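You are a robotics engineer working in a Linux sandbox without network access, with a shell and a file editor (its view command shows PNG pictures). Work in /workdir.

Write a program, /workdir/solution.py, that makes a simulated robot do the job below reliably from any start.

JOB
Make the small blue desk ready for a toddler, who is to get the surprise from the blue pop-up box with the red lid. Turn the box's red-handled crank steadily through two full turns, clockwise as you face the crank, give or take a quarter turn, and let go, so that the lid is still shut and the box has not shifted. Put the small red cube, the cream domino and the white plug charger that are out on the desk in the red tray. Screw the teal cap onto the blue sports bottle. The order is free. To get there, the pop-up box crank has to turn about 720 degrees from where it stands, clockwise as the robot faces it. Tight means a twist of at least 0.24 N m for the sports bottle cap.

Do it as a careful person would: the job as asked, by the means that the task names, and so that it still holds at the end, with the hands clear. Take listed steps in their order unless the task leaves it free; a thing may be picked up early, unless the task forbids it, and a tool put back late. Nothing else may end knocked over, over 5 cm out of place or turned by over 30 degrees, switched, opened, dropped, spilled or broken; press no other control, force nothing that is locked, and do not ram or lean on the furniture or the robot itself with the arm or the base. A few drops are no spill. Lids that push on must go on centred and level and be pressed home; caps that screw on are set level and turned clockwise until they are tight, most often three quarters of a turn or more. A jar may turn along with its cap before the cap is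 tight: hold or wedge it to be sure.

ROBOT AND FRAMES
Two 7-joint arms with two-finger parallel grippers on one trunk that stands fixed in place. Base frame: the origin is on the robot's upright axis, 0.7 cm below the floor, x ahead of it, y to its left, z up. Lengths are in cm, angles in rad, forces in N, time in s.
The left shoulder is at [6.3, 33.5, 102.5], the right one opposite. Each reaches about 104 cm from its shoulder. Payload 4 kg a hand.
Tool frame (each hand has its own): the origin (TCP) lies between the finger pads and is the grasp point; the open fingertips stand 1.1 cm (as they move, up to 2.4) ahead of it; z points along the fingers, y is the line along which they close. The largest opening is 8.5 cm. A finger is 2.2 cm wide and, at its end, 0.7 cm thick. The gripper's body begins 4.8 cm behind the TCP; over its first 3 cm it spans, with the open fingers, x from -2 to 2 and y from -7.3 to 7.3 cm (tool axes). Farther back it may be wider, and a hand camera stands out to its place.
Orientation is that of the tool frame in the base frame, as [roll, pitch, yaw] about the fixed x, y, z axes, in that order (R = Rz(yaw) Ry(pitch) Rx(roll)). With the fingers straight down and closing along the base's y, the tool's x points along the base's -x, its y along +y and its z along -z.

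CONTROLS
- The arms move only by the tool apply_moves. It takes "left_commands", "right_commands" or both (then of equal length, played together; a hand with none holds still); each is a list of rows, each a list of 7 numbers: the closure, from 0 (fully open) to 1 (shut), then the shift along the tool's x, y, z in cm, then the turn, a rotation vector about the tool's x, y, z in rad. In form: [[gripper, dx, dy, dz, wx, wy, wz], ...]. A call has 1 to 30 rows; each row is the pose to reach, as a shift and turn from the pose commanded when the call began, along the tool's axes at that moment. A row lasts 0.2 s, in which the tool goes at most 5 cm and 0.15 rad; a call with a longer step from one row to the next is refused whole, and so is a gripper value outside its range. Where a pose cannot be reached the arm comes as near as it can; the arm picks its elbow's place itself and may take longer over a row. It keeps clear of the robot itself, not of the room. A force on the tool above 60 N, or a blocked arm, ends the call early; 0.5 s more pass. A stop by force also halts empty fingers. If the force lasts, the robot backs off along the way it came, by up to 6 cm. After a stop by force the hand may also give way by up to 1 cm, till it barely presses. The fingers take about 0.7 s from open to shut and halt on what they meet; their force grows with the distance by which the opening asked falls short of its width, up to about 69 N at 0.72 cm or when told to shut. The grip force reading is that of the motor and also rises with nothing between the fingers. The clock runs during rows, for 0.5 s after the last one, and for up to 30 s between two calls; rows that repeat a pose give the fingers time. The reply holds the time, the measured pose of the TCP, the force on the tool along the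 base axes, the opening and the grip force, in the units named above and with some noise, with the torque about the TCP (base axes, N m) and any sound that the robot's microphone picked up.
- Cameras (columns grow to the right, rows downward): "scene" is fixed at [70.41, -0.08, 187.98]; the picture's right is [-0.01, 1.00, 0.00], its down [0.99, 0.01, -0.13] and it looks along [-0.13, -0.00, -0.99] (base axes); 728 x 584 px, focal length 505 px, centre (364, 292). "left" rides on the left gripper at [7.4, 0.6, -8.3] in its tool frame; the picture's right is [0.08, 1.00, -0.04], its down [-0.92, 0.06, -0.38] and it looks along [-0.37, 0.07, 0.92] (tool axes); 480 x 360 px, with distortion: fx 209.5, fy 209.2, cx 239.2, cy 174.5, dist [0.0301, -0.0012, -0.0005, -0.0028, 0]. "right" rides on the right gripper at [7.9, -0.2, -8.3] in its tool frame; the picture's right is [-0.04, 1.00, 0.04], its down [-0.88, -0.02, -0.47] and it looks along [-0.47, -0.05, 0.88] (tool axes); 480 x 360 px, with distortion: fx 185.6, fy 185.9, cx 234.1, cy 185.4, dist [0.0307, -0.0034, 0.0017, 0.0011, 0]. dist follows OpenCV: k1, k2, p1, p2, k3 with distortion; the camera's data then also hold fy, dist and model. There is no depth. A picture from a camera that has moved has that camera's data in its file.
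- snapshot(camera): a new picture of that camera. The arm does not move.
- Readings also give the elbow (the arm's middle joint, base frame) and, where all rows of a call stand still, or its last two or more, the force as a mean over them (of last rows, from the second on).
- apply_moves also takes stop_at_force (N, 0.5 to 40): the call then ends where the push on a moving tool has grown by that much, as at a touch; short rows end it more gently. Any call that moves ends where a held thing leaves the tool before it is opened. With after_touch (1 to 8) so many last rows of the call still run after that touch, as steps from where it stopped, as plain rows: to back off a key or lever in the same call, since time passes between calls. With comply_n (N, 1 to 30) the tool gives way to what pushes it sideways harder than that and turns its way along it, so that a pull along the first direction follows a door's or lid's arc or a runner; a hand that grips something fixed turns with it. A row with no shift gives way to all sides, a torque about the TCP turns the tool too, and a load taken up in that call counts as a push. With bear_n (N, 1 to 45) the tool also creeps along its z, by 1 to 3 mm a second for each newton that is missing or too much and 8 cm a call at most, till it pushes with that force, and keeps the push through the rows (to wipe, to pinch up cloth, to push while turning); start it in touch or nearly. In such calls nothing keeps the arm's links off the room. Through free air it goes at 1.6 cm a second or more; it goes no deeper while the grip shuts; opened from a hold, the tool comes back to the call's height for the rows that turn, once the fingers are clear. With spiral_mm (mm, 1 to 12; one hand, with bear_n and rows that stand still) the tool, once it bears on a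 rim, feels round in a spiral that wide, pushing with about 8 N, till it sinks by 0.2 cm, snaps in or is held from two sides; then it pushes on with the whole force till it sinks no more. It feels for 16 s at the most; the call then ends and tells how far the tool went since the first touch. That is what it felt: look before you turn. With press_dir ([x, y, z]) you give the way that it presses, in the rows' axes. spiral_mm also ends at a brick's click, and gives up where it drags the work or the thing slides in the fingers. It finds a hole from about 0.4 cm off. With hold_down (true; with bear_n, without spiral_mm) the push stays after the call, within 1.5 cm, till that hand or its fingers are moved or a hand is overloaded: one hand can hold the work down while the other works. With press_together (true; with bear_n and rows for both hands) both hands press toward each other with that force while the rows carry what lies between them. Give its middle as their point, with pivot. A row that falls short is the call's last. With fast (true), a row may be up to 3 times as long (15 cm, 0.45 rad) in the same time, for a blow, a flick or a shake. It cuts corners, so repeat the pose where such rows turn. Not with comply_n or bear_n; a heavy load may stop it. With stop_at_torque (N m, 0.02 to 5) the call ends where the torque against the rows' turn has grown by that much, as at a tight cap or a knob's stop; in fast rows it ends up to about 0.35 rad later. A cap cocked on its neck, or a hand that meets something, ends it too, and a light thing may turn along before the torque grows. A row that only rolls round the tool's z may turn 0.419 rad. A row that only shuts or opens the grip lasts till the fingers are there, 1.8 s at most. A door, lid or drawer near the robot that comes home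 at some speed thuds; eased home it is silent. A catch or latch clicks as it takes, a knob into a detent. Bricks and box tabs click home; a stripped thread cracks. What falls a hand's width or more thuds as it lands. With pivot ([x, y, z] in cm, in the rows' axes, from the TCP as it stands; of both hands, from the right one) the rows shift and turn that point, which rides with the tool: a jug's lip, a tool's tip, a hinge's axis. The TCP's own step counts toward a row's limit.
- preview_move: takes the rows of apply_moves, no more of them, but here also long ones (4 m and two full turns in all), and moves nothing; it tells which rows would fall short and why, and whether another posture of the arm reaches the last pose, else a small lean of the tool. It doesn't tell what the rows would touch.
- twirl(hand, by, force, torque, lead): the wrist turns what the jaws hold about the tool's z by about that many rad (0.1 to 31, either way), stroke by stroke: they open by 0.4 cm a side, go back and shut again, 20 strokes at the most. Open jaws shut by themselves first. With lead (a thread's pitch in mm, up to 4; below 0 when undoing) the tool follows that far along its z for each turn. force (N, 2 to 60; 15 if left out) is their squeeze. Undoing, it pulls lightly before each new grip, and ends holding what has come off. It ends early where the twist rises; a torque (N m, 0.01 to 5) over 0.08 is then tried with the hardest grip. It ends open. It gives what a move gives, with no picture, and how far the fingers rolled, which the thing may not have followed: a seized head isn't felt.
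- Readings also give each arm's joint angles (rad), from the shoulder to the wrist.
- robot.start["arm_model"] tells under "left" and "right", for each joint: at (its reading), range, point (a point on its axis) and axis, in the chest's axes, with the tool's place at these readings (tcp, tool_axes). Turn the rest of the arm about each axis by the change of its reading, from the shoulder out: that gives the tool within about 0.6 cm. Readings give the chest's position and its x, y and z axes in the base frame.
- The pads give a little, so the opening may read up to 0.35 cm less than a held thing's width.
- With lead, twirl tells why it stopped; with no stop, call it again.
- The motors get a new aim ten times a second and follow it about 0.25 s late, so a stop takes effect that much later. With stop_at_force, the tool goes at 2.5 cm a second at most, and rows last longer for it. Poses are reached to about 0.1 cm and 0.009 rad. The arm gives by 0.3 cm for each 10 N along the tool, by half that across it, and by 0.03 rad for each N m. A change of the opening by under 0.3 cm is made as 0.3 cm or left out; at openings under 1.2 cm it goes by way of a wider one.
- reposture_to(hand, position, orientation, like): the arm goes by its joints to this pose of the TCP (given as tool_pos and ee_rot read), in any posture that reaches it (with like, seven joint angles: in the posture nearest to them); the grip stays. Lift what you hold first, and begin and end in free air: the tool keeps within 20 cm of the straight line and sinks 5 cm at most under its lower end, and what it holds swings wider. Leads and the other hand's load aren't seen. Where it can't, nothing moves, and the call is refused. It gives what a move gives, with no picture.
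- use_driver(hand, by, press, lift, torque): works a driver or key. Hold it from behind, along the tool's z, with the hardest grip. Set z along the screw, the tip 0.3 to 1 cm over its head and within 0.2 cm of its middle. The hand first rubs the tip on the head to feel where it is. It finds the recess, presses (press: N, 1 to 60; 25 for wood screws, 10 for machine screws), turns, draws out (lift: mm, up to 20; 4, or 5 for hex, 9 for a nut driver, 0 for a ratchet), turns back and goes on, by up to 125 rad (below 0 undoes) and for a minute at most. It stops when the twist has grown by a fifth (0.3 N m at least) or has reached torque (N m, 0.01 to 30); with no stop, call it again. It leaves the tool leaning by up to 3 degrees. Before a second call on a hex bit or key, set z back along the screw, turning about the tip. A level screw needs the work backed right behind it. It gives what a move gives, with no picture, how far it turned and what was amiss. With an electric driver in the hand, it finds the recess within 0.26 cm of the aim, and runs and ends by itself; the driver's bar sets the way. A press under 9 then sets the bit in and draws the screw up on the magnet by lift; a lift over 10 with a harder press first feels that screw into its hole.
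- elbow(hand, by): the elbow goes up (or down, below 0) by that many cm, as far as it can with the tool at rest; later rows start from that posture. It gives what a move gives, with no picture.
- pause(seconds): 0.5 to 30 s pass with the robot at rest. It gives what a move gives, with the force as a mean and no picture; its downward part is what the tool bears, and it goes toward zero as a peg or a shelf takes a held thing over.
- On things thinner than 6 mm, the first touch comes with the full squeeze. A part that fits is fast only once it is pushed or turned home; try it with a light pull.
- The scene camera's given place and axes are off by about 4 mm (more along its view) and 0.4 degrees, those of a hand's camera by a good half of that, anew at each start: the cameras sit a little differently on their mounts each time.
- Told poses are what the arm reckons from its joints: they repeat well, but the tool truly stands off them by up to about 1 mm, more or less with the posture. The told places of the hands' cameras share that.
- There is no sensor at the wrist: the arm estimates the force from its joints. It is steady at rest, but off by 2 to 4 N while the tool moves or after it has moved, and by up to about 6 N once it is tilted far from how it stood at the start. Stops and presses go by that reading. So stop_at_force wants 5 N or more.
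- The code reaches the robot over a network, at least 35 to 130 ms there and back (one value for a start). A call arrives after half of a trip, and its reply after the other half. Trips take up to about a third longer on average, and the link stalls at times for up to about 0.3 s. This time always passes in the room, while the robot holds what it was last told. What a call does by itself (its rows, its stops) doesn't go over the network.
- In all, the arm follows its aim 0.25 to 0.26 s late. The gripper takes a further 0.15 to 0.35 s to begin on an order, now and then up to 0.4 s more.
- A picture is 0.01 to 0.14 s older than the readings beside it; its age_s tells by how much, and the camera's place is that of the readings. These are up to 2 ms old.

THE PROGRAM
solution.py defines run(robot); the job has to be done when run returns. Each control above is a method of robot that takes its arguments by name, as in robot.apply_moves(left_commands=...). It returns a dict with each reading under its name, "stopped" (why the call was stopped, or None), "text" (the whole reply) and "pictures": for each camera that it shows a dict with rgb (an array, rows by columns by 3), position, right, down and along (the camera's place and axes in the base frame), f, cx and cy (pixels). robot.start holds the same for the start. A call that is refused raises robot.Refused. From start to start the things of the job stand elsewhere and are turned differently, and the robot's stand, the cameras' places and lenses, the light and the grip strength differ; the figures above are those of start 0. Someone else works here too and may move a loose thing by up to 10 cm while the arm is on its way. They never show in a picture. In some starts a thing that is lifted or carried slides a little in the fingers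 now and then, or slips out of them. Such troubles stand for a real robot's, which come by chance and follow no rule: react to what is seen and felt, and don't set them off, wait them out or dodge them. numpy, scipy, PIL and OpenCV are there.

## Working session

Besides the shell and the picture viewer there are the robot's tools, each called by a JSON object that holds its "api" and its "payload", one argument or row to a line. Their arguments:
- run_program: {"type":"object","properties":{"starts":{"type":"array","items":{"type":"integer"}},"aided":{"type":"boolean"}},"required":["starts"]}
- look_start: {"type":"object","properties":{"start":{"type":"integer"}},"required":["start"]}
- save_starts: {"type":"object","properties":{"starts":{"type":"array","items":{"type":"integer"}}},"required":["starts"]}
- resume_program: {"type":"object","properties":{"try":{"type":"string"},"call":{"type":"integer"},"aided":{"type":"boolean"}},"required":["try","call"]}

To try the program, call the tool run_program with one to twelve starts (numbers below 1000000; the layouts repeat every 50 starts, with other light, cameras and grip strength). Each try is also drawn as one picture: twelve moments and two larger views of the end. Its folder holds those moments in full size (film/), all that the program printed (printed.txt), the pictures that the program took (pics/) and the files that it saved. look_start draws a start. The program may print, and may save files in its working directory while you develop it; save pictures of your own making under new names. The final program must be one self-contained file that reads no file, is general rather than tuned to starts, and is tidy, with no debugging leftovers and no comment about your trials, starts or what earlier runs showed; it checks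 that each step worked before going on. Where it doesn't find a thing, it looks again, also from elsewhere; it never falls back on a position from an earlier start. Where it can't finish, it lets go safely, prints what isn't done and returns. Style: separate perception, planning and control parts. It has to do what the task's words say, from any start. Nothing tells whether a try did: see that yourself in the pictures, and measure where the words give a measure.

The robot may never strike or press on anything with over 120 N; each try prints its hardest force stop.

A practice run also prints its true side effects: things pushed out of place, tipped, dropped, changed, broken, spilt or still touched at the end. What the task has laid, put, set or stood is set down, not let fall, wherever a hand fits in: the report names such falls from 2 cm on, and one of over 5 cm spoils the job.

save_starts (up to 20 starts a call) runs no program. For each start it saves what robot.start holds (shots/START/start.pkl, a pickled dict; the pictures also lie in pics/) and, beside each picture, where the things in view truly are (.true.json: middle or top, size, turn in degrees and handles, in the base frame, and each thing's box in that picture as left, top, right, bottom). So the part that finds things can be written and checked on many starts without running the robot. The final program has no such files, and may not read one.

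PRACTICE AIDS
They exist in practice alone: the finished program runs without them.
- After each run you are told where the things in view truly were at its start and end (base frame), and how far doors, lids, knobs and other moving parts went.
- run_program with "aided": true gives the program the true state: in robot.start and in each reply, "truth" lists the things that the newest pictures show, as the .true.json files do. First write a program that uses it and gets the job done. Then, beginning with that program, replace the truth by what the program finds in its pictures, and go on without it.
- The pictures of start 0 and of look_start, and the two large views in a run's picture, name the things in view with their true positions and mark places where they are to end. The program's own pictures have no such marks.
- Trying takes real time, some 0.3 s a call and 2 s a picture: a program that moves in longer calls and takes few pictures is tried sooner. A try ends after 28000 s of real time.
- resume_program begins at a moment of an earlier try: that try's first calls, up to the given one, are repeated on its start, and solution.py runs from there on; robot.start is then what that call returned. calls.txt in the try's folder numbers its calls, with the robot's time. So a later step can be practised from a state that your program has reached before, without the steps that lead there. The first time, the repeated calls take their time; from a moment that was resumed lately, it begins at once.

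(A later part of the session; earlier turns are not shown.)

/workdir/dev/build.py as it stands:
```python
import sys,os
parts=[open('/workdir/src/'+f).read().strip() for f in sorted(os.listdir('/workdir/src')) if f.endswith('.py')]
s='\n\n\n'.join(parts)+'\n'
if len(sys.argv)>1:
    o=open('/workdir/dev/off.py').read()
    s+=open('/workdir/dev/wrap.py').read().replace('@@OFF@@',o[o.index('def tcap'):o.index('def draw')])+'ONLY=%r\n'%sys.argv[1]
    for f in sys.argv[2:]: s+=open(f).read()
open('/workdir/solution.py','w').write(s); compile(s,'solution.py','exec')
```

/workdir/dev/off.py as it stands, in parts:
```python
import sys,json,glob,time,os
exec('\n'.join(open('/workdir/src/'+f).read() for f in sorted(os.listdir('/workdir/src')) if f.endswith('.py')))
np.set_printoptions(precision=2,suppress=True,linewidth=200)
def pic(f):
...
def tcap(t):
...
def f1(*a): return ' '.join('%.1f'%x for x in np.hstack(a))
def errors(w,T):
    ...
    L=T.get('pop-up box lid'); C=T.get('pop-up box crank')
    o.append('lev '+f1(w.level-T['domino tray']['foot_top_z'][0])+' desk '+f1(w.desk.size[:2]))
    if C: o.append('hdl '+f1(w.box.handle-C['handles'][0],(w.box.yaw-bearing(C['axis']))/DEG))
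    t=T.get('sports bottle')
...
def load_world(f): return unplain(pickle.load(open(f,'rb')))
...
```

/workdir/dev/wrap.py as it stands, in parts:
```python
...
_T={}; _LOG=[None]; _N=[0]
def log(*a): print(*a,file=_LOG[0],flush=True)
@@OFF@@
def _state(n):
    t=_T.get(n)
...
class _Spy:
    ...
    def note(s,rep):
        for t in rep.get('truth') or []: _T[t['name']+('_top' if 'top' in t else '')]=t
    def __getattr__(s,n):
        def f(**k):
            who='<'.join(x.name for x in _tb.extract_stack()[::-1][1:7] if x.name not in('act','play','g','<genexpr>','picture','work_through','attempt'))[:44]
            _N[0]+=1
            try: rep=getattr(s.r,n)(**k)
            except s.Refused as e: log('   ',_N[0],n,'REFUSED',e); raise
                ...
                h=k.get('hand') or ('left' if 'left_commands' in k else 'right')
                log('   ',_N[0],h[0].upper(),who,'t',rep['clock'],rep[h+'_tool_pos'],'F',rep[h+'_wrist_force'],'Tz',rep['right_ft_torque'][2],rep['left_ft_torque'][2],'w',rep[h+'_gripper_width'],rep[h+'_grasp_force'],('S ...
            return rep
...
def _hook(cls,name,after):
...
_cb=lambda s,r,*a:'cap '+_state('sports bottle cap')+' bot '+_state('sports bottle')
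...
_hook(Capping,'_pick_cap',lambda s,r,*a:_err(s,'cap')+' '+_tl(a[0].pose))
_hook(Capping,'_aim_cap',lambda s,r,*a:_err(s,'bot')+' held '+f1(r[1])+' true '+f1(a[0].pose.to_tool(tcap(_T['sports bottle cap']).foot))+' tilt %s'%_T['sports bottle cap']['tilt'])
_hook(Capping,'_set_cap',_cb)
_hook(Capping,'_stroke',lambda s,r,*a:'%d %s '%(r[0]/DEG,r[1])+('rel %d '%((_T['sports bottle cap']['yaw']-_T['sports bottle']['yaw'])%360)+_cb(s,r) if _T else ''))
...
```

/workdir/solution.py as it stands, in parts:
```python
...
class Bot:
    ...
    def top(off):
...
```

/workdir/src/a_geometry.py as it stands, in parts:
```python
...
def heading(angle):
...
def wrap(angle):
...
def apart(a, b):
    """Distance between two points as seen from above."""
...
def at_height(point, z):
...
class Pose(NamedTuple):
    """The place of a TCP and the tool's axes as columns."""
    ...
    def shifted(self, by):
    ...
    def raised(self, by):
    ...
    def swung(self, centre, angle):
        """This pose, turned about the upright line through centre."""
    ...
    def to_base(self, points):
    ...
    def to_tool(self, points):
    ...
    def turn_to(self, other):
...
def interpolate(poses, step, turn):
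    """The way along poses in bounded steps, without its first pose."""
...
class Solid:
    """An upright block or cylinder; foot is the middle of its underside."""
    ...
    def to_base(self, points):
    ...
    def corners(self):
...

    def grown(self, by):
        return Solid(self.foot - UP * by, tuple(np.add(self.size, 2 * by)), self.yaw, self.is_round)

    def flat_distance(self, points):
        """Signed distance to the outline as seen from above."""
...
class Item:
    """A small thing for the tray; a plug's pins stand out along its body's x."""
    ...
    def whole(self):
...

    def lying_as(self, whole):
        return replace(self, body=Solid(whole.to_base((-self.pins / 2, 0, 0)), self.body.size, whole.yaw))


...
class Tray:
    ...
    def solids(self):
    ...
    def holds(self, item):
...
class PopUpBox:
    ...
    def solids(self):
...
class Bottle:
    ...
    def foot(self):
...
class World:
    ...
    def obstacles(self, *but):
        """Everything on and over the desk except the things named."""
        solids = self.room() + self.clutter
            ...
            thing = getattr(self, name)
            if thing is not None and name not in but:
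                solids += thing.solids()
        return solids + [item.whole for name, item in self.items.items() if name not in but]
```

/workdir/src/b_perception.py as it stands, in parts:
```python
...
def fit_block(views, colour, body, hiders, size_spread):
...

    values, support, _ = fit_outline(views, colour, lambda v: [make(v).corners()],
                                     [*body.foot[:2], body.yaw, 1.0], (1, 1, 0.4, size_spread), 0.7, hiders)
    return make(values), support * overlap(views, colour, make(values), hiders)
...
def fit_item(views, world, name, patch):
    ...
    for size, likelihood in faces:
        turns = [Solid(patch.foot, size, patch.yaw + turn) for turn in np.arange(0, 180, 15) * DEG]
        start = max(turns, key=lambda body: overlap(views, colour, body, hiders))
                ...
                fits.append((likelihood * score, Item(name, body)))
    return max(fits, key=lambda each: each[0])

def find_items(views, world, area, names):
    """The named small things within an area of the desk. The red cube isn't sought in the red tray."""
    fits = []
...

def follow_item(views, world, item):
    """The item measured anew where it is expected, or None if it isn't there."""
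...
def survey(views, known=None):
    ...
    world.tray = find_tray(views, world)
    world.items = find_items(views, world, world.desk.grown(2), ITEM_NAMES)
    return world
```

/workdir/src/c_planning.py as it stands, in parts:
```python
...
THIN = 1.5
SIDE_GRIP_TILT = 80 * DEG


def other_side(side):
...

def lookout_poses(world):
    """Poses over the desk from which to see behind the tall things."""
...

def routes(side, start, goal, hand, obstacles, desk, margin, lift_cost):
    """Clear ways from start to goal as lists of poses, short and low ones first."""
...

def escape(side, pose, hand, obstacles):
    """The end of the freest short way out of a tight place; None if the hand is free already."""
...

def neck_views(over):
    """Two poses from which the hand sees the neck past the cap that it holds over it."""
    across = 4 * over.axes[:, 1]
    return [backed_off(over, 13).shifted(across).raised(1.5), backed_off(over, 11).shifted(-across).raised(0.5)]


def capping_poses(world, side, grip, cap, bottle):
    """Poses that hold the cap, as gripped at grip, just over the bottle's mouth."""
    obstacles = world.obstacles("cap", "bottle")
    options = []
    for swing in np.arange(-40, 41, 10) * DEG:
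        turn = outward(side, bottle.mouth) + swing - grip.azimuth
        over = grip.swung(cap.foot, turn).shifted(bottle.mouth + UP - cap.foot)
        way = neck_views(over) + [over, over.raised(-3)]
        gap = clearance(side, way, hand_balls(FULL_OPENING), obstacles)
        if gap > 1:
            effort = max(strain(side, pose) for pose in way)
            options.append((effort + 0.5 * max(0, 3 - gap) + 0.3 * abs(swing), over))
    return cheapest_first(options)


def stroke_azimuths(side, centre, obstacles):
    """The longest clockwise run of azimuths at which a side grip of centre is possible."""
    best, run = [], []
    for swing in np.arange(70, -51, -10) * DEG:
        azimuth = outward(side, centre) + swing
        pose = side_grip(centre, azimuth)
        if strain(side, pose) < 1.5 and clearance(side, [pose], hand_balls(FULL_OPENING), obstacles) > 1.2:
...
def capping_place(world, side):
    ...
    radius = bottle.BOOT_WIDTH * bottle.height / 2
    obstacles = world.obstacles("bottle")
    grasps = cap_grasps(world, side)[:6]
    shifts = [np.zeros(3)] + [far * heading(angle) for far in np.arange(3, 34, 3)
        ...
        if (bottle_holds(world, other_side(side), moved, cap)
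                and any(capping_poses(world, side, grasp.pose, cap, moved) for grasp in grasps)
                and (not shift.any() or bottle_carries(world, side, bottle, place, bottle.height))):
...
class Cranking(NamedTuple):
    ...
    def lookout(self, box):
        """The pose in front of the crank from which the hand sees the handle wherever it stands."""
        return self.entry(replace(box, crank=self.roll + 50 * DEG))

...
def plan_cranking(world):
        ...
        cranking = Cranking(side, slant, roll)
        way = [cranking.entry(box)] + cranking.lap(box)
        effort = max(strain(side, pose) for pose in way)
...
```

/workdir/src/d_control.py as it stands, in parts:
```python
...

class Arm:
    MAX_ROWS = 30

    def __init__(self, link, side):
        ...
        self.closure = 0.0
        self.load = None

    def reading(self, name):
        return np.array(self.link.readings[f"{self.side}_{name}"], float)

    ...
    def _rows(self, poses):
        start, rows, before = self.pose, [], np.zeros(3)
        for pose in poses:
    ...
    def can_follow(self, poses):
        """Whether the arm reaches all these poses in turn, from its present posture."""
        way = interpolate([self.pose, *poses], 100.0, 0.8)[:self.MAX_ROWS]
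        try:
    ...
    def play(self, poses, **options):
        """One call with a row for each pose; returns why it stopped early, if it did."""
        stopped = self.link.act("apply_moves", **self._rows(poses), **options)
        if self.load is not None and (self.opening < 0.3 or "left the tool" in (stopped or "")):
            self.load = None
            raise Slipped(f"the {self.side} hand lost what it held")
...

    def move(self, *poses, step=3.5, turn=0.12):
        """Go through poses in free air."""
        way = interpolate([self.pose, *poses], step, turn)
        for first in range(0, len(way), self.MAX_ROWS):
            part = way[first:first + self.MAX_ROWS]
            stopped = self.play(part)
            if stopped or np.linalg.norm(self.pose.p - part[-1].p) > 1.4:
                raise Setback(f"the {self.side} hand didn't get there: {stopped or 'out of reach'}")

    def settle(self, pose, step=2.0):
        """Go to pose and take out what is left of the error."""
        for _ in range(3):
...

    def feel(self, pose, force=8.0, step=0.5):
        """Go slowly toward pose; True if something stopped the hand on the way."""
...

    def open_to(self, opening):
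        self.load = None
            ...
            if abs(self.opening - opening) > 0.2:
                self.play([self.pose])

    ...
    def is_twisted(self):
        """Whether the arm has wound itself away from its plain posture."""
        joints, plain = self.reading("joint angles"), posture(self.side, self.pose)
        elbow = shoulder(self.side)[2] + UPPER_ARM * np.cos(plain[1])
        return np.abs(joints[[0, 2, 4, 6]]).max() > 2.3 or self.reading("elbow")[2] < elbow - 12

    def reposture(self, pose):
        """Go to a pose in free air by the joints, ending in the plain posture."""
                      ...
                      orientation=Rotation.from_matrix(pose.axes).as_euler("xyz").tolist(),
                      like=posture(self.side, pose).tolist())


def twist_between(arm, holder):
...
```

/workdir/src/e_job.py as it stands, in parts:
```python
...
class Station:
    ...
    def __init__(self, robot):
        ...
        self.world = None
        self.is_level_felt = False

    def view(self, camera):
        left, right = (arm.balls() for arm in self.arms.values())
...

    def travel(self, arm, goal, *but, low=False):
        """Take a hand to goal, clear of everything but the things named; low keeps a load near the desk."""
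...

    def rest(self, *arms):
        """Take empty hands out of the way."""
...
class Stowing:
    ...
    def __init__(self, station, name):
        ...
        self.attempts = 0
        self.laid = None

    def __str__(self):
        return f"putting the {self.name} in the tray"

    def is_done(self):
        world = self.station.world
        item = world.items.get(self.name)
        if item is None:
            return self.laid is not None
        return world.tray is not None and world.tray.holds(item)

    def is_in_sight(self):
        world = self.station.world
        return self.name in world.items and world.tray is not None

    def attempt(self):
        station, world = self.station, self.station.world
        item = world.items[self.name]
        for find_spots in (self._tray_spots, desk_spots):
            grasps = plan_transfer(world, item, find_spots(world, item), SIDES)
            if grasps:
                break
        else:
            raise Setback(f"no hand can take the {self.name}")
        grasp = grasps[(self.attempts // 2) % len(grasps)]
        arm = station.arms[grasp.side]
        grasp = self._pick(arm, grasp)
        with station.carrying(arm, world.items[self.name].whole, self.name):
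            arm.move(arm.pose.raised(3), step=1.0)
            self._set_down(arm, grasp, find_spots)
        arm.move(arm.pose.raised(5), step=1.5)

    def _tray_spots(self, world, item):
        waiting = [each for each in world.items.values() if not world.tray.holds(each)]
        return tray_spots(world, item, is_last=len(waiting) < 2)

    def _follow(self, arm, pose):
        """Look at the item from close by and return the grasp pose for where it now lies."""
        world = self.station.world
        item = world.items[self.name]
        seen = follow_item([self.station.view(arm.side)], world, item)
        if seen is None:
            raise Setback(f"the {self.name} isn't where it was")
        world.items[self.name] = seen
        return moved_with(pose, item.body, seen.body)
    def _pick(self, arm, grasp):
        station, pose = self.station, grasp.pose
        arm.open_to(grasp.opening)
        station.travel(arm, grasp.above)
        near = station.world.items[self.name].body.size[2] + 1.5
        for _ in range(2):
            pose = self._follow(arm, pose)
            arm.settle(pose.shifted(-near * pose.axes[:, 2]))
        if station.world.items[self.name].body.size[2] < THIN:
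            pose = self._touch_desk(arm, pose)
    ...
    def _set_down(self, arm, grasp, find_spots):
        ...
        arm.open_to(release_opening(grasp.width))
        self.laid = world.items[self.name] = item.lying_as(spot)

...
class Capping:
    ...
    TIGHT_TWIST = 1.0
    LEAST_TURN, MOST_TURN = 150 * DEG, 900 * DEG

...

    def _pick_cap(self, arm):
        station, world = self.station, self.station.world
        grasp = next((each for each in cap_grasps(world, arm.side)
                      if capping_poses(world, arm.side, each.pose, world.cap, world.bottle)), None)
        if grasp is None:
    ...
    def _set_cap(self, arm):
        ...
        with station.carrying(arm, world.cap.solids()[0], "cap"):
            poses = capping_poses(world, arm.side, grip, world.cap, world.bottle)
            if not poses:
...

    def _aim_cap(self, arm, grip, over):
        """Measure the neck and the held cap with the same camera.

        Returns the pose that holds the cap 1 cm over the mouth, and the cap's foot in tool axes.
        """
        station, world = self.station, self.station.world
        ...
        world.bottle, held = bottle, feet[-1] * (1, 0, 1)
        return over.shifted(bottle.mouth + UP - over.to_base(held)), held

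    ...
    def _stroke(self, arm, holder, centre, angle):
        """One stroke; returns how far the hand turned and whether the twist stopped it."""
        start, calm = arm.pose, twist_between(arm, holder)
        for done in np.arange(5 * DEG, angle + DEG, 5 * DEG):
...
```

View /workdir/v/m2.png

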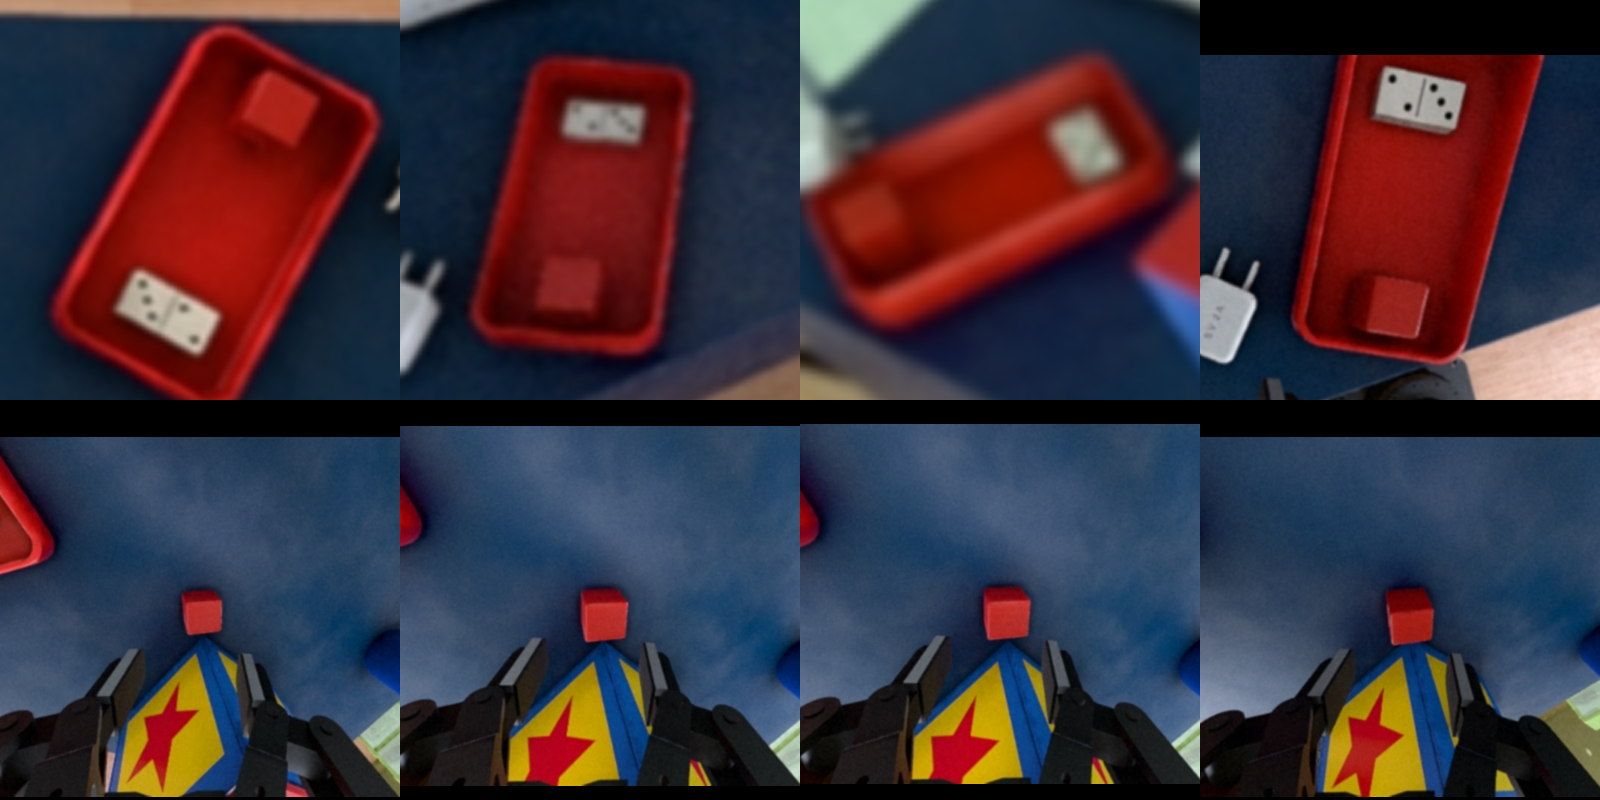

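```bash
cd /workdir && cat > dev/ed.py <<'E'
class F:
    def __init__(s,k):
        import glob; s.p=glob.glob('/workdir/src/'+k+'_*.py')[0] if len(k)==1 else k; s.s=open(s.p).read()
    def r(s,a,b):
        assert s.s.count(a)==1,(s.s.count(a),a); s.s=s.s.replace(a,b); open(s.p,'w').write(s.s)
    def span(s,a,b,new):
        assert s.s.count(a)==1,(s.s.count(a),a); i=s.s.index(a); j=s.s.index(b,i+1) if b else len(s.s); s.s=s.s[:i]+new+s.s[j:]; open(s.p,'w').write(s.s)
E
python3 - <<'E'
exec(open('/workdir/dev/ed.py').read())
a,b,c,d,e=map(F,'abcde')
a.r('''    def grown(self, by):''','''    def rounded_corners(self, radius):
        """The corners of a block whose edges are rounded."""
        bulges = np.array([way / np.linalg.norm(way) for way in product((0, 1), repeat=3) if any(way)])
        signs = np.array(list(product((-1, 1), repeat=3)))[:, None]
        own = signs * (np.array(self.size) / 2 + radius * (bulges - 1))
        return self.to_base(own.reshape(-1, 3) + UP * self.size[2] / 2)

    def grown(self, by):''')
a.r('''            if thing is not None and name not in but:
                solids += thing.solids()''','''            if thing is not None and name not in but:
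                solids += [each.grown(0.6 * (name == "box")) for each in thing.solids()]''')
a.r('''except the things named."""''','''except the things named; the box gets a wider berth."""''')
a.r('''    def lying_as(self''','''    def aligned_with(self, other):
        """The same item, with its yaw counted as near to the other's as its shape allows."""
        folds = 1 if self.pins else 4 if self.name == "cube" else 2
        yaw = other.body.yaw + wrap(folds * (self.body.yaw - other.body.yaw)) / folds
        return replace(self, body=replace(self.body, yaw=yaw))

    def lying_as(self''')

b.r('''lambda v: [make(v).corners()],
                                     [*body.foot''','''lambda v: [make(v).rounded_corners(0.15 * min(body.size))],
                                     [*body.foot''')
b.span('''        turns = [Solid(patch.foot''','''    return max(fits, key''','''        for turn in np.arange(0, 90 if name == "cube" else 180, 30) * DEG:
            body, score = fit_block(views, colour, Solid(patch.foot, size, patch.yaw + turn), hiders, 0.03)
            if name == "charger" and size[0] == length:
                pins = PIN_LENGTH * world.box.edge
                for each in (body, replace(body, yaw=body.yaw + np.pi)):
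                    bonus = np.clip(pin_evidence(views, each, pins), 0, 0.3)
                    fits.append((likelihood * score * (1 + bonus), Item(name, each, pins)))
            else:
                fits.append((likelihood * score, Item(name, body)))
        if max(score for score, _ in fits) > 0.75:
            break
''')
b.r('''within an area of the desk. The red cube isn't sought in the red tray."""''','''within an area of the desk, by their colours."""''')
b.r('''def follow_item(''','''def find_cube_in_tray(views, world):
    """Red on red, the cube shows as a light square with shade all round it."""
    edge, inner = ITEM_SHAPES["cube"][0] * world.box.edge, world.tray.inner
    tops = level_grid(inner.grown(-0.45 * edge), inner.foot[2] + edge).reshape(-1, 1, 1, 3)
    best = (0.05, None)
    for yaw in np.arange(0, 90, 10) * DEG:
        outwards = np.array([heading(yaw + quarter * np.pi / 2) for quarter in range(4)])[:, None]
        rims = tops + edge * (outwards / 2 + np.linspace(-0.35, 0.35, 5)[:, None] * np.roll(outwards, 1, axis=0))
        contrast = weight = 0.0
        for view in views:
            inside, outside = (view.sample(view.rgb[..., 0], view.project(rims + by * outwards)) + 10
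                               for by in (-0.35, 0.35))
            seen = view.sees(rims, tall_things(world)) * view.focal[0] / np.linalg.norm(view.eye - inner.foot)
            is_red = view.sample(view.mask("red"), view.project(rims - 0.35 * outwards))
            contrast = contrast + (seen * (np.clip(np.log(inside / outside), -0.3, 0.3) + is_red - 1)).sum(axis=2)
            weight = weight + seen.sum(axis=2)
        scores = (contrast / (weight + 1)).min(axis=1)
        if scores.max() > best[0]:
            best = (scores.max(), Item("cube", Solid(tops[scores.argmax(), 0, 0] - UP * edge, (edge,) * 3, yaw)))
    return best[1]


def follow_item(''')
b.r('''ITEM_NAMES)
    return world''','''ITEM_NAMES)
    if "cube" not in world.items and world.tray is not None:
        cube = find_cube_in_tray(views, world)
        if cube is not None:
            world.items["cube"] = cube
    return world''')

c.span('def routes(','def escape(','''def halfway_round(side, start, goal):
    """A pose between two others whose wrist keeps well away from the shoulder."""
    axes = start.axes @ Rotation.from_rotvec(start.turn_to(goal) / 2).as_matrix()
    wrist = (wrist_of(start) + wrist_of(goal)) / 2
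    wrist = wrist + heading(outward(side, wrist)) * max(0, 32 - apart(wrist, shoulder(side)))
    pose = Pose(wrist + HAND_LENGTH * axes[:, 2], axes)
    is_backward = abs(wrap(pose.azimuth - outward(side, pose.p))) > 2.2
    return pose.swung(pose.p, np.pi) if is_backward else pose


def candidate_ways(side, start, goal, desk, lift_cost):
    """Ways from start to goal, straight, by a detour or at a greater height; short and low ones first."""
    depth, width, height = desk.size
    halfway = halfway_round(side, start, goal)
    vias = [None, halfway.p, (start.p + goal.p) / 2]
    vias += [desk.to_base((u * depth, v * width, 0))
             for u, v in product((-0.5, -0.3, -0.1, 0.1, 0.25), np.linspace(-0.45, 0.45, 7))]
    low, high = sorted((start.p[2], goal.p[2]))
    levels = [None] + [z for z in high + np.array([0, 2, 4, 7, 12, 18, 26, 34]) if z < height + 56]
    options = []
    for via, level in product(vias, levels):
        way = [start, goal]
        if level is not None:
            way[1:1] = [Pose(at_height(pose.p, level), pose.axes) for pose in (start, goal)]
        if via is not None:
            way.insert(len(way) // 2, Pose(at_height(via, level or (low + high) / 2), halfway.axes))
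        length = sum(np.linalg.norm(b.p - a.p) for a, b in zip(way, way[1:]))
        lift = (level or high) - high
        over_edge = 0 if via is None else max(0, desk.flat_distance(via) + 4)
        options.append((length + lift_cost * (lift + over_edge) + 2 * (via is not None), way))
    return cheapest_first(options)


def routes(side, start, goal, hand, obstacles, desk, margin, lift_cost):
    """Clear ways from start to goal as lists of poses; those that keep the margin come first."""
    at_ends = clearances(side, [start, goal], hand, obstacles)
    narrow = []
    for way in candidate_ways(side, start, goal, desk, lift_cost):
        poses = interpolate(way, 2.0, 0.12)
        spans = np.linalg.norm([wrist_of(pose) - shoulder(side) for pose in poses], axis=1)
        if spans.min() < NEAREST_WRIST - 1 or spans.max() > FARTHEST_WRIST + 0.7:
            continue
        from_ends = cdist([pose.p[:2] for pose in poses], [start.p[:2], goal.p[:2]])
        wanted = (at_ends - 0.3 + 0.15 * from_ends).min(axis=1)
        gaps = clearances(side, poses, hand, obstacles)
        if (gaps > np.minimum(wanted, margin)).all():
            yield way[1:]
        elif (gaps > np.minimum(wanted, 0.5)).all():
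            narrow.append(way[1:])
    yield from narrow


''')
c.span('def neck_views(','def stroke_azimuths','''def neck_views(over):
    """Two poses from which the hand sees the neck past the cap that it holds over it."""
    across = 4 * over.axes[:, 1]
    return [backed_off(over, 14).shifted(side * across).raised(0.5) for side in (-1, 1)]


def capping_poses(side, grip, cap, bottle, obstacles):
    """Poses that hold the cap, as gripped at grip, 1 cm over the mouth, with room for a first turn."""
    options = []
    for swing in np.arange(-20, 61, 10) * DEG:
        turn = outward(side, bottle.mouth) + swing - grip.azimuth
        over = grip.swung(cap.foot, turn).shifted(bottle.mouth + UP - cap.foot)
        way = neck_views(over) + [over, over.raised(-3), over.raised(-3).swung(bottle.mouth, -FIRST_TURN)]
        gap = clearance(side, way, hand_balls(FULL_OPENING), obstacles)
        if gap > 1:
            effort = max(strain(side, pose) for pose in way)
            options.append((effort + 0.5 * max(0, 3 - gap) + 0.3 * abs(swing - FIRST_TURN), over))
    return cheapest_first(options)


def helix(pose, radius, depth):
    """Poses that circle about pose while they sink by depth, a fifth of a cm a lap."""
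    return [pose.shifted(radius * heading(2 * np.pi * sunk / 0.2) - UP * sunk)
            for sunk in np.arange(0, depth, 0.2 / 8)] + [pose.raised(-depth)]


''')
c.r('SIDE_GRIP_TILT = 80 * DEG\n','SIDE_GRIP_TILT = 80 * DEG\nFIRST_TURN = 35 * DEG\n')
c.r('''and any(capping_poses(world, side, grasp.pose, cap, moved) for grasp in grasps)''','''and (world.is_capped or any(capping_poses(side, grasp.pose, cap, moved, obstacles)
                                            for grasp in grasps))''')
c.r('''    obstacles = world.obstacles("bottle")
''','''    obstacles = world.obstacles("bottle", "cap") if world.is_capped else world.obstacles("bottle")
''')
c.r('''return self.entry(replace(box, crank=self.roll + 50 * DEG))''','''return self.entry(replace(box, crank=self.roll + 110 * DEG)).shifted(-3.5 * heading(box.yaw))''')
c.r('''way = [cranking.entry(box)] + cranking.lap(box)''','''way = [cranking.lookout(box), cranking.entry(box)] + cranking.lap(box)''')

d.r('''        self.load = None

    def reading''','''        self.load = None
        self.aim = self.pose

    def reading''')
d.r('''class Arm:
    MAX''','''class Arm:
    """One arm. Its aim is the pose last commanded, which differs from its pose while it presses."""
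    MAX''')
d.r('start, rows, before = self.pose, [], np.zeros(3)','start, rows, before = self.aim, [], np.zeros(3)')
d.r('interpolate([self.pose, *poses], 100.0, 0.8)','interpolate([self.aim, *poses], 100.0, 0.8)')
d.r('''**self._rows(poses), **options)
''','''**self._rows(poses), **options)
        self.aim = self.pose if stopped else poses[-1]
''')
d.span('''    def move(self''','''    def settle''','''    def move(self, *poses, step=3.5, turn=0.12):
        """Go through poses in free air."""
        way = interpolate([self.aim, *poses], step, turn)
        for first in range(0, len(way), self.MAX_ROWS):
            stopped = self.play(way[first:first + self.MAX_ROWS])
            if stopped or np.linalg.norm(self.pose.p - self.aim.p) > 2.0:
                self.aim = self.pose
                raise Setback(f"the {self.side} hand didn't get there: {stopped or 'out of reach'}")
        self.aim = self.pose

''')
d.span('''    def feel(self''','''    def open_to''','''    def feel(self, *poses, force=8.0, step=0.5):
        """Go slowly through poses; True if something stopped the hand on the way."""
        way = interpolate([self.aim, *poses], step, 0.05)
        return any(self.play(way[first:first + self.MAX_ROWS], stop_at_force=force)
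                   for first in range(0, len(way), self.MAX_ROWS))

    def press_down(self, force):
        """Push down on what the hand touches and keep pushing."""
        down = (self.aim.axes.T @ -UP).tolist()
        self.play([self.aim] * 8, bear_n=force, press_dir=down, hold_down=True)

''')
d.s=d.s.replace('self.play([self.pose])','self.play([self.aim])')
d.span('''        joints, plain = self.reading''','''    def reposture''','''        joints, plain = self.reading("joint angles"), posture(self.side, self.pose)
        return np.abs(joints - plain).max() > 0.6

''')
d.r('''like=posture(self.side, pose).tolist())
''','''like=posture(self.side, pose).tolist())
        self.aim = self.pose
''')

e.span('    def travel(','    def rest(','''    def _try_travel(self, arm, goal, but, low):
        margin, lift_cost, step = (1.2, 4.0, 2.5) if low else (2.5, 0.0, 3.5)
        ways = routes(arm.side, arm.pose, goal, arm.hand, self.obstacles(arm, *but),
                      self.world.desk, margin, lift_cost)
        way = next(filter(arm.can_follow, islice(ways, 8)), None)
        if way is not None:
            arm.move(*way, step=step)
        return way is not None

    def travel(self, arm, goal, *but, low=False):
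        """Take a hand to goal, clear of everything but the things named; low keeps a load near the desk.

        An empty hand that can't get there in its posture takes a new one in front of the desk.
        """
        if self._try_travel(arm, goal, but, low):
            return
        if arm.load is None:
            out, ready = (ready_pose(arm.side, pose, self.world.desk) for pose in (arm.pose, goal))
            if self._try_travel(arm, out, but, low):
                arm.reposture(ready)
                if self._try_travel(arm, goal, but, low):
                    return
        raise Setback(f"there is no clear way for the {arm.side} hand")

''')
c.r('''def lookout_poses(''','''def ready_pose(side, pose, desk):
    """A pose of the same attitude in free air on the arm's own side, where it can change its posture."""
    options = []
    for x, y, z in product((35, 45, 55), (15, 25, 35, 45), (42, 50)):
        place = np.array([x, y * SIDES[side] + 0.3 * desk.foot[1], desk.top[2] + z])
        options.append((strain(side, Pose(place, pose.axes)) + apart(place, pose.p) / 100, Pose(place, pose.axes)))
    return min(options, key=lambda each: each[0])[1]


def lookout_poses(''')
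e.span('''        self.laid = None

    def __str__''','''    def _tray_spots''','''
    def __str__(self):
        return f"putting the {self.name} in the tray"

    def is_done(self):
        world = self.station.world
        return self.is_in_sight() and world.tray.holds(world.items[self.name])

    def is_in_sight(self):
        world = self.station.world
        return self.name in world.items and world.tray is not None

    def attempt(self):
        station, world = self.station, self.station.world
        grasp, find_spots = self._approach()
        arm = station.arms[grasp.side]
        grasp = self._pick(arm, grasp)
        with station.carrying(arm, world.items[self.name].whole, self.name):
            arm.move(arm.pose.raised(3), step=1.0)
            self._set_down(arm, grasp, find_spots)
        arm.move(arm.pose.raised(5), step=1.5)

    def _plan(self):
        """A grasp and where it takes the item: to the tray or, failing that, to a handier place."""
        world = self.station.world
        item = world.items[self.name]
        for find_spots in (self._tray_spots, desk_spots):
            grasps = plan_transfer(world, item, find_spots(world, item), SIDES)
            if grasps:
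                return grasps[(self.attempts // 2) % len(grasps)], find_spots
        raise Setback(f"no hand can take the {self.name}")

    def _approach(self):
        """Bring a hand over the item, planning anew until a close look bears the plan out."""
        station, world = self.station, self.station.world
        for _ in range(3):
            grasp, find_spots = self._plan()
            arm, item = station.arms[grasp.side], world.items[self.name]
            station.rest(station.arms[other_side(grasp.side)])
            arm.open_to(grasp.opening)
            station.travel(arm, grasp.above)
            area = Solid(item.body.foot, (10, 10, 0))
            seen = find_items([station.view(arm.side)], world, area, ITEM_NAMES).get(self.name)
            if seen is None:
                break
            world.items[self.name] = seen = seen.aligned_with(item)
            if np.linalg.norm(seen.whole.corners() - item.whole.corners(), axis=1).max() < 0.8:
                return grasp._replace(pose=moved_with(grasp.pose, item.body, seen.body)), find_spots
        raise Setback(f"the {self.name} isn't where it was")

''')
e.r('''        arm.open_to(grasp.opening)
        station.travel(arm, grasp.above)
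        near = station.world.items[self.name].body.size[2] + 1.5
        for _ in range(2):
            pose = self._follow(arm, pose)
            arm.settle(pose.shifted(-near * pose.axes[:, 2]))
''','''        near = station.world.items[self.name].body.size[2] + 1.5
        arm.move(pose.shifted(-near * pose.axes[:, 2]), step=2.0)
        pose = self._follow(arm, pose)
        arm.settle(pose.shifted(-near * pose.axes[:, 2]))
''')
e.r('self.laid = world.items[self.name] =','world.items[self.name] =')
e.r('''                      if capping_poses(world, arm.side, each.pose, world.cap, world.bottle)), None)''','''                      if self._capping_poses(arm, each.pose)), None)''')
e.r('''    def _pick_cap(self''','''    def _capping_poses(self, arm, grip):
        world = self.station.world
        return capping_poses(arm.side, grip, world.cap, world.bottle, self.station.obstacles(arm, "cap", "bottle"))

    def _pick_cap(self''')
e.span('''            poses = capping_poses(world, arm.side, grip''','''    def _aim_cap''','''            poses = self._capping_poses(arm, grip)
            if not poses:
                raise Setback("the hand can't bring the cap to the bottle")
            arm.move(grip.raised(4), step=1.0)
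            if not any(self._engage(arm, self._aim_cap(arm, grip, poses[0])) for _ in range(2)):
                raise Setback("the cap's thread didn't catch")
            arm.open_to(FULL_OPENING)
        world.cap = world.cap.seated_on(world.bottle)
        arm.move(backed_off(arm.pose, 7).raised(1), step=1.0)

    def _engage(self, arm, over):
        """Lower the cap from 1 cm over the mouth, circling a little so that the thread finds its start.

        After a first turn a light pull tells whether it has; if not, the cap is lifted off again.
        """
        world = self.station.world
        seated = over.raised(-1 - Cap.SEAT_DEPTH * world.cap.width)
        arm.move(over.raised(0.5), step=1.5)
        arm.settle(over)
        arm.feel(seated.raised(0.6), force=6.0, step=0.25)
        if arm.pose.p[2] < seated.p[2] + 1.0:
            arm.feel(*helix(seated.raised(0.6), 0.25, 1.2), force=10.0)
            rested = Pose(at_height(seated.p, arm.pose.p[2]), seated.axes)
            turn = [rested.swung(world.bottle.mouth, -angle) for angle in np.linspace(0, FIRST_TURN, 12)]
            arm.play([pose.raised(-0.3) for pose in turn])
            arm.feel(turn[-1].raised(1.0), force=10.0, step=0.25)
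            if arm.pose.p[2] < rested.p[2] + 0.6:
                arm.feel(turn[-1])
                self.turned = FIRST_TURN
                return True
        arm.move(Pose(at_height(arm.pose.p, over.p[2] + 0.5), arm.pose.axes), step=0.5)
        return False

''')
e.r('''        """Measure the neck and the held cap with the same camera.

        Returns the pose that holds the cap 1 cm over the mouth, and the cap's foot in tool axes.
        """''','''        """The pose that holds the cap 1 cm over the mouth; one camera measures both."""''')
e.r('''return over.shifted(bottle.mouth + UP - over.to_base(held)), held''','''self.held = held
        return over.shifted(bottle.mouth + UP - over.to_base(held))''')
e.r('start, calm = arm.pose, twist','start, calm = arm.aim, twist')
e.r('''    LEAST_TURN, MOST_TURN = 150 * DEG, 900 * DEG''','''    MOST_TURN = 900 * DEG''')
e.r('''        self.is_level_felt = False

    def view''','''        self.is_level_felt = False

    def view''')

w=F('/workdir/dev/wrap.py')
w.r("f1(r[1])+' true '","str(s.held)+' true '")
w.r("f1(a[0].pose.to_tool(tcap(_T['sports bottle cap']).foot))","str(a[0].pose.to_tool(tcap(_T['sports bottle cap']).foot))+' miss '+str(r.to_base(a[0].pose.to_tool(tcap(_T['sports bottle cap']).foot))-at_height(_T['sports bottle']['centre'],_T['sports bottle']['foot_top_z'][1]+1))")
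w.r("_hook(Capping,'_set_cap',_cb)","_hook(Capping,'_engage',lambda s,r,*a:str(r)+' '+_cb(s,r))")
w.r("""        for t in rep.get('truth') or []: _T[t['name']+('_top' if 'top' in t else '')]=t""","""        for t in rep.get('truth') or []:
            n=t['name']+('_top' if 'top' in t else ''); _T[n]=t; o=_W.setdefault(n,t)
            held=any(rep.get(h+'_grasp_force',0)>20 and rep[h+'_gripper_width']>.5 and apart(rep[h+'_tool_pos'],t['centre'])<3.5 for h in SIDES)
            if np.linalg.norm(np.subtract(o['centre'],t['centre']))>.19:
                if not held and not n.endswith('_top') and 'crank' not in n: log('@',_N[0],n,'moved',np.subtract(t['centre'],o['centre']),'tilt',t.get('tilt'))
                _W[n]=t""")
w.r("_T={};","_T={}; _W={};")
w.r("""('STOP '+rep['stopped'][:110])""","""('J '+f1(rep[h+'_joint angles'])+' E %d'%rep[h+'_elbow'][2]) if 'travel' in who or 'repos' in who else '',('STOP '+rep['stopped'][8:70].replace('the force on the tool changed','F'))""")
w.r("if C: o.append" if False else "def _state(n):","def _state(n):")
o=F('/workdir/dev/off.py')
o.r("    if C: o.append","    if L: o.append('lid '+f1(w.box.lid_top-L['centre']))\n    if C: o.append")
o.r("+' desk '+f1(w.desk.size[:2])","")
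E
cat > dev/sum.sh <<'E'
#!/bin/bash
# usage: sum.sh run-glob [pattern]
for R in /workdir/runs/$1; do echo "== $R"; grep -E "${2:-^(#|!!|@|Trace)|preview|SOUND|REFUSED|left the|Error}" $R/log.txt | cut -c1-200 | awk '(!/look_round/ || n++<1) && !(/^!!/ && !/attempt|look/) && !/_stroke.*False/ && !/^#.*attempt/ && (!/preview/ || $1>p+8 || !(p=$1)) {print; if(/preview/) p=$1}' | sed -E 's/ [0-9]+\.[0-9]s / /'; done
E
chmod +x dev/sum.sh
cat > dev/t8.py <<'E'
exec(open('/workdir/dev/off.py').read())
R='runs/012_start0'
for n,k in ((32,37),(125,147),(164,191)):
    w=load_world(R+'/world%03d.pkl'%n); T=json.load(open(R+'/truth%03d.json'%n))
    V=[View(pic(f'{R}/pics/{k+i:03d}_{c}.png')) for i,c in enumerate(('scene','left','right'))]
    t=time.time(); w=survey(V,w); print(time.time()-t,errors(w,T),find_cube_in_tray(V,w) is not None)
E
python3 dev/t8.py; python3 dev/build.py dhucw
```

```text
4.581880807876587 lev 0.1|lid 0.5 -0.0 -0.2|hdl 0.5 0.1 -0.4 -0.0|bot 0.9 -0.2 -0.6|cap -0.1 0.1 4|tray -0.0 0.3 0.9 -0.6|cub 0.2 0.5 0.2 -6|dom 0.2 0.5 0.1 0|cha -0.0 0.4 0.1 -2 False
5.305911540985107 lev 0.1|lid 0.5 0.1 -0.2|hdl 0.6 0.2 -0.4 -0.3|bot 0.9 -0.2 -0.6|cap -0.1 -0.1 4|tray 0.0 0.3 0.9 -0.5|cub 0.7 0.1 -0.1 -1|dom 0.2 0.5 0.1 0|cha 0.1 0.4 0.1 -1 True
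5.273321151733398 lev 0.1|lid 0.6 0.1 -0.3|hdl 0.6 0.2 -0.5 -0.3|bot 0.6 -0.0 0.0|cap -0.1 -0.2 0|tray 0.0 0.3 0.9 -0.5|cub 0.3 0.3 -0.0 -1|dom 0.2 0.5 0.1 0|cha 0.1 0.5 0.1 0 True
```

{"api": "run_program", "payload": {
  "starts": [0,1,8],
  "aided": true
}}

```text
start 0: the program crashed; ended at 0 s after 0 calls; force stops 0; side effects: none; picture: runs/016_start0/film.png
truly, at the start (base frame, cm): pop-up box crank middle [50.6, -0.9, 86.8], turned to 0.0 degrees (shut 0.0, open 360.0); cube block middle [69.3, 8.8, 78.2], turned -135.0 degrees; domino tray middle [59.9, 28.9, 77.9], turned -28.0 degrees; domino middle [67.8, 36.6, 77.0], turned 175.0 degrees; domino tray top [59.9, 28.9, 77.0], turned -28.0 degrees; plug charger middle [57.6, 41.5, 77.9], turned -42.0 degrees; sports bottle middle [82.4, -19.0, 90.2], turned -172.0 degrees; pop-up box lid middle [60.2, -0.7, 90.7], turned to 0.5 degrees (shut 0.0, open 115.0); pop-up box middle [60.2, -0.9, 83.5], turned 180.0 degrees; sports bottle cap middle [57.0, -22.4, 79.4], turned -90.0 degrees
truly, at the end (base frame, cm): pop-up box crank middle [50.6, -0.9, 86.8], turned to 0.0 degrees (shut 0.0, open 360.0); cube block middle [69.3, 8.8, 78.2], turned -135.0 degrees; domino tray middle [59.9, 28.9, 77.9], turned -28.0 degrees; domino middle [67.8, 36.6, 77.0], turned 175.0 degrees; domino tray top [59.9, 28.9, 77.0], turned -28.0 degrees; plug charger middle [57.6, 41.5, 77.9], turned -42.0 degrees; sports bottle middle [82.4, -19.0, 90.2], turned -172.0 degrees; pop-up box lid middle [60.2, -0.7, 90.7], turned to 0.5 degrees (shut 0.0, open 115.0); pop-up box middle [60.2, -0.9, 83.5], turned 180.0 degrees; sports bottle cap middle [57.0, -22.4, 79.4], turned -90.0 degrees
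truly, parts that move: pop-up box crank turns from 0 (shut) to 360 (open) degrees: 0 at the start, 0 to 0 on the way, 0 at the end; pop-up box lid turns from 0 (shut) to 115 (open) degrees: 0.5 at the start, 0.5 to 0.5 on the way, 0.5 at the end
Traceback (most recent call last):
  File "solution.py", line 2463, in run
    try: _run(_Spy(robot))
              ~~~~^^^^^^^
  File "solution.py", line 2395, in __init__
    s.note(s.start)
    ~~~~~~^^^^^^^^^
  File "solution.py", line 2400, in note
    if np.linalg.norm(np.subtract(o['centre'],t['centre']))>.19:
                                  ~^^^^^^^^^^
KeyError: 'centre'

start 1: the program crashed; ended at 0 s after 0 calls; force stops 0; side effects: none; picture: runs/016_start1/film.png
truly, at the start (base frame, cm): pop-up box crank middle [52.3, 17.8, 75.9], turned to 0.0 degrees (shut 0.0, open 360.0); cube block middle [81.6, 26.9, 68.3], turned 119.0 degrees; domino tray middle [64.8, 34.7, 68.0], turned -152.0 degrees; domino middle [60.0, 55.8, 67.2], turned 143.0 degrees; domino tray top [64.8, 34.7, 67.2], turned -152.0 degrees; plug charger middle [52.8, 52.9, 68.0], turned -26.0 degrees; sports bottle middle [85.1, 4.9, 78.9], turned 47.0 degrees; pop-up box lid middle [60.7, 18.6, 79.4], turned to 0.5 degrees (shut 0.0, open 115.0); sports bottle cap middle [59.3, -0.7, 69.4], turned -86.0 degrees; pop-up box middle [60.7, 18.4, 73.0], turned -176.0 degrees
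truly, at the end (base frame, cm): pop-up box crank middle [52.3, 17.8, 75.9], turned to 0.0 degrees (shut 0.0, open 360.0); cube block middle [81.6, 26.9, 68.3], turned 119.0 degrees; domino tray middle [64.8, 34.7, 68.0], turned -152.0 degrees; domino middle [60.0, 55.8, 67.2], turned 143.0 degrees; domino tray top [64.8, 34.7, 67.2], turned -152.0 degrees; plug charger middle [52.8, 52.9, 68.0], turned -26.0 degrees; sports bottle middle [85.1, 4.9, 78.9], turned 47.0 degrees; pop-up box lid middle [60.7, 18.6, 79.4], turned to 0.5 degrees (shut 0.0, open 115.0); sports bottle cap middle [59.3, -0.7, 69.4], turned -86.0 degrees; pop-up box middle [60.7, 18.4, 73.0], turned -176.0 degrees
truly, parts that move: pop-up box crank turns from 0 (shut) to 360 (open) degrees: 0 at the start, 0 to 0 on the way, 0 at the end; pop-up box lid turns from 0 (shut) to 115 (open) degrees: 0.5 at the start, 0.5 to 0.5 on the way, 0.5 at the end
Traceback (most recent call last):
  File "solution.py", line 2463, in run
    try: _run(_Spy(robot))
              ~~~~^^^^^^^
  File "solution.py", line 2395, in __init__
    s.note(s.start)
    ~~~~~~^^^^^^^^^
  File "solution.py", line 2400, in note
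    if np.linalg.norm(np.subtract(o['centre'],t['centre']))>.19:
                                  ~^^^^^^^^^^
KeyError: 'centre'

start 8: the program crashed; ended at 0 s after 0 calls; force stops 0; side effects: none; picture: runs/016_start8/film.png
truly, at the start (base frame, cm): pop-up box crank middle [48.9, -19.7, 86.9], turned to 0.0 degrees (shut 0.0, open 360.0); cube block middle [61.8, -3.6, 78.2], turned 5.0 degrees; domino tray middle [78.2, -8.7, 77.9], turned 151.0 degrees; domino middle [66.3, 18.1, 77.0], turned -115.0 degrees; domino tray top [78.2, -8.7, 77.0], turned 151.0 degrees; plug charger middle [58.2, 18.7, 77.9], turned 104.0 degrees; sports bottle middle [87.5, -45.0, 90.3], turned -44.0 degrees; pop-up box lid middle [58.6, -19.4, 90.9], turned to 0.5 degrees (shut 0.0, open 115.0); pop-up box middle [58.6, -19.6, 83.5], turned -179.0 degrees
truly, at the end (base frame, cm): pop-up box crank middle [48.9, -19.7, 86.9], turned to 0.0 degrees (shut 0.0, open 360.0); cube block middle [61.8, -3.6, 78.2], turned 5.0 degrees; domino tray middle [78.2, -8.7, 77.9], turned 151.0 degrees; domino middle [66.3, 18.1, 77.0], turned -115.0 degrees; domino tray top [78.2, -8.7, 77.0], turned 151.0 degrees; plug charger middle [58.2, 18.7, 77.9], turned 104.0 degrees; sports bottle middle [87.5, -45.0, 90.3], turned -44.0 degrees; pop-up box lid middle [58.6, -19.4, 90.9], turned to 0.5 degrees (shut 0.0, open 115.0); pop-up box middle [58.6, -19.6, 83.5], turned -179.0 degrees
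truly, parts that move: pop-up box crank turns from 0 (shut) to 360 (open) degrees: 0 at the start, 0 to 0 on the way, 0 at the end; pop-up box lid turns from 0 (shut) to 115 (open) degrees: 0.5 at the start, 0.5 to 0.5 on the way, 0.5 at the end
Traceback (most recent call last):
  File "solution.py", line 2463, in run
    try: _run(_Spy(robot))
              ~~~~^^^^^^^
  File "solution.py", line 2395, in __init__
    s.note(s.start)
    ~~~~~~^^^^^^^^^
  File "solution.py", line 2400, in note
    if np.linalg.norm(np.subtract(o['centre'],t['centre']))>.19:
                                  ~^^^^^^^^^^
KeyError: 'centre'
```

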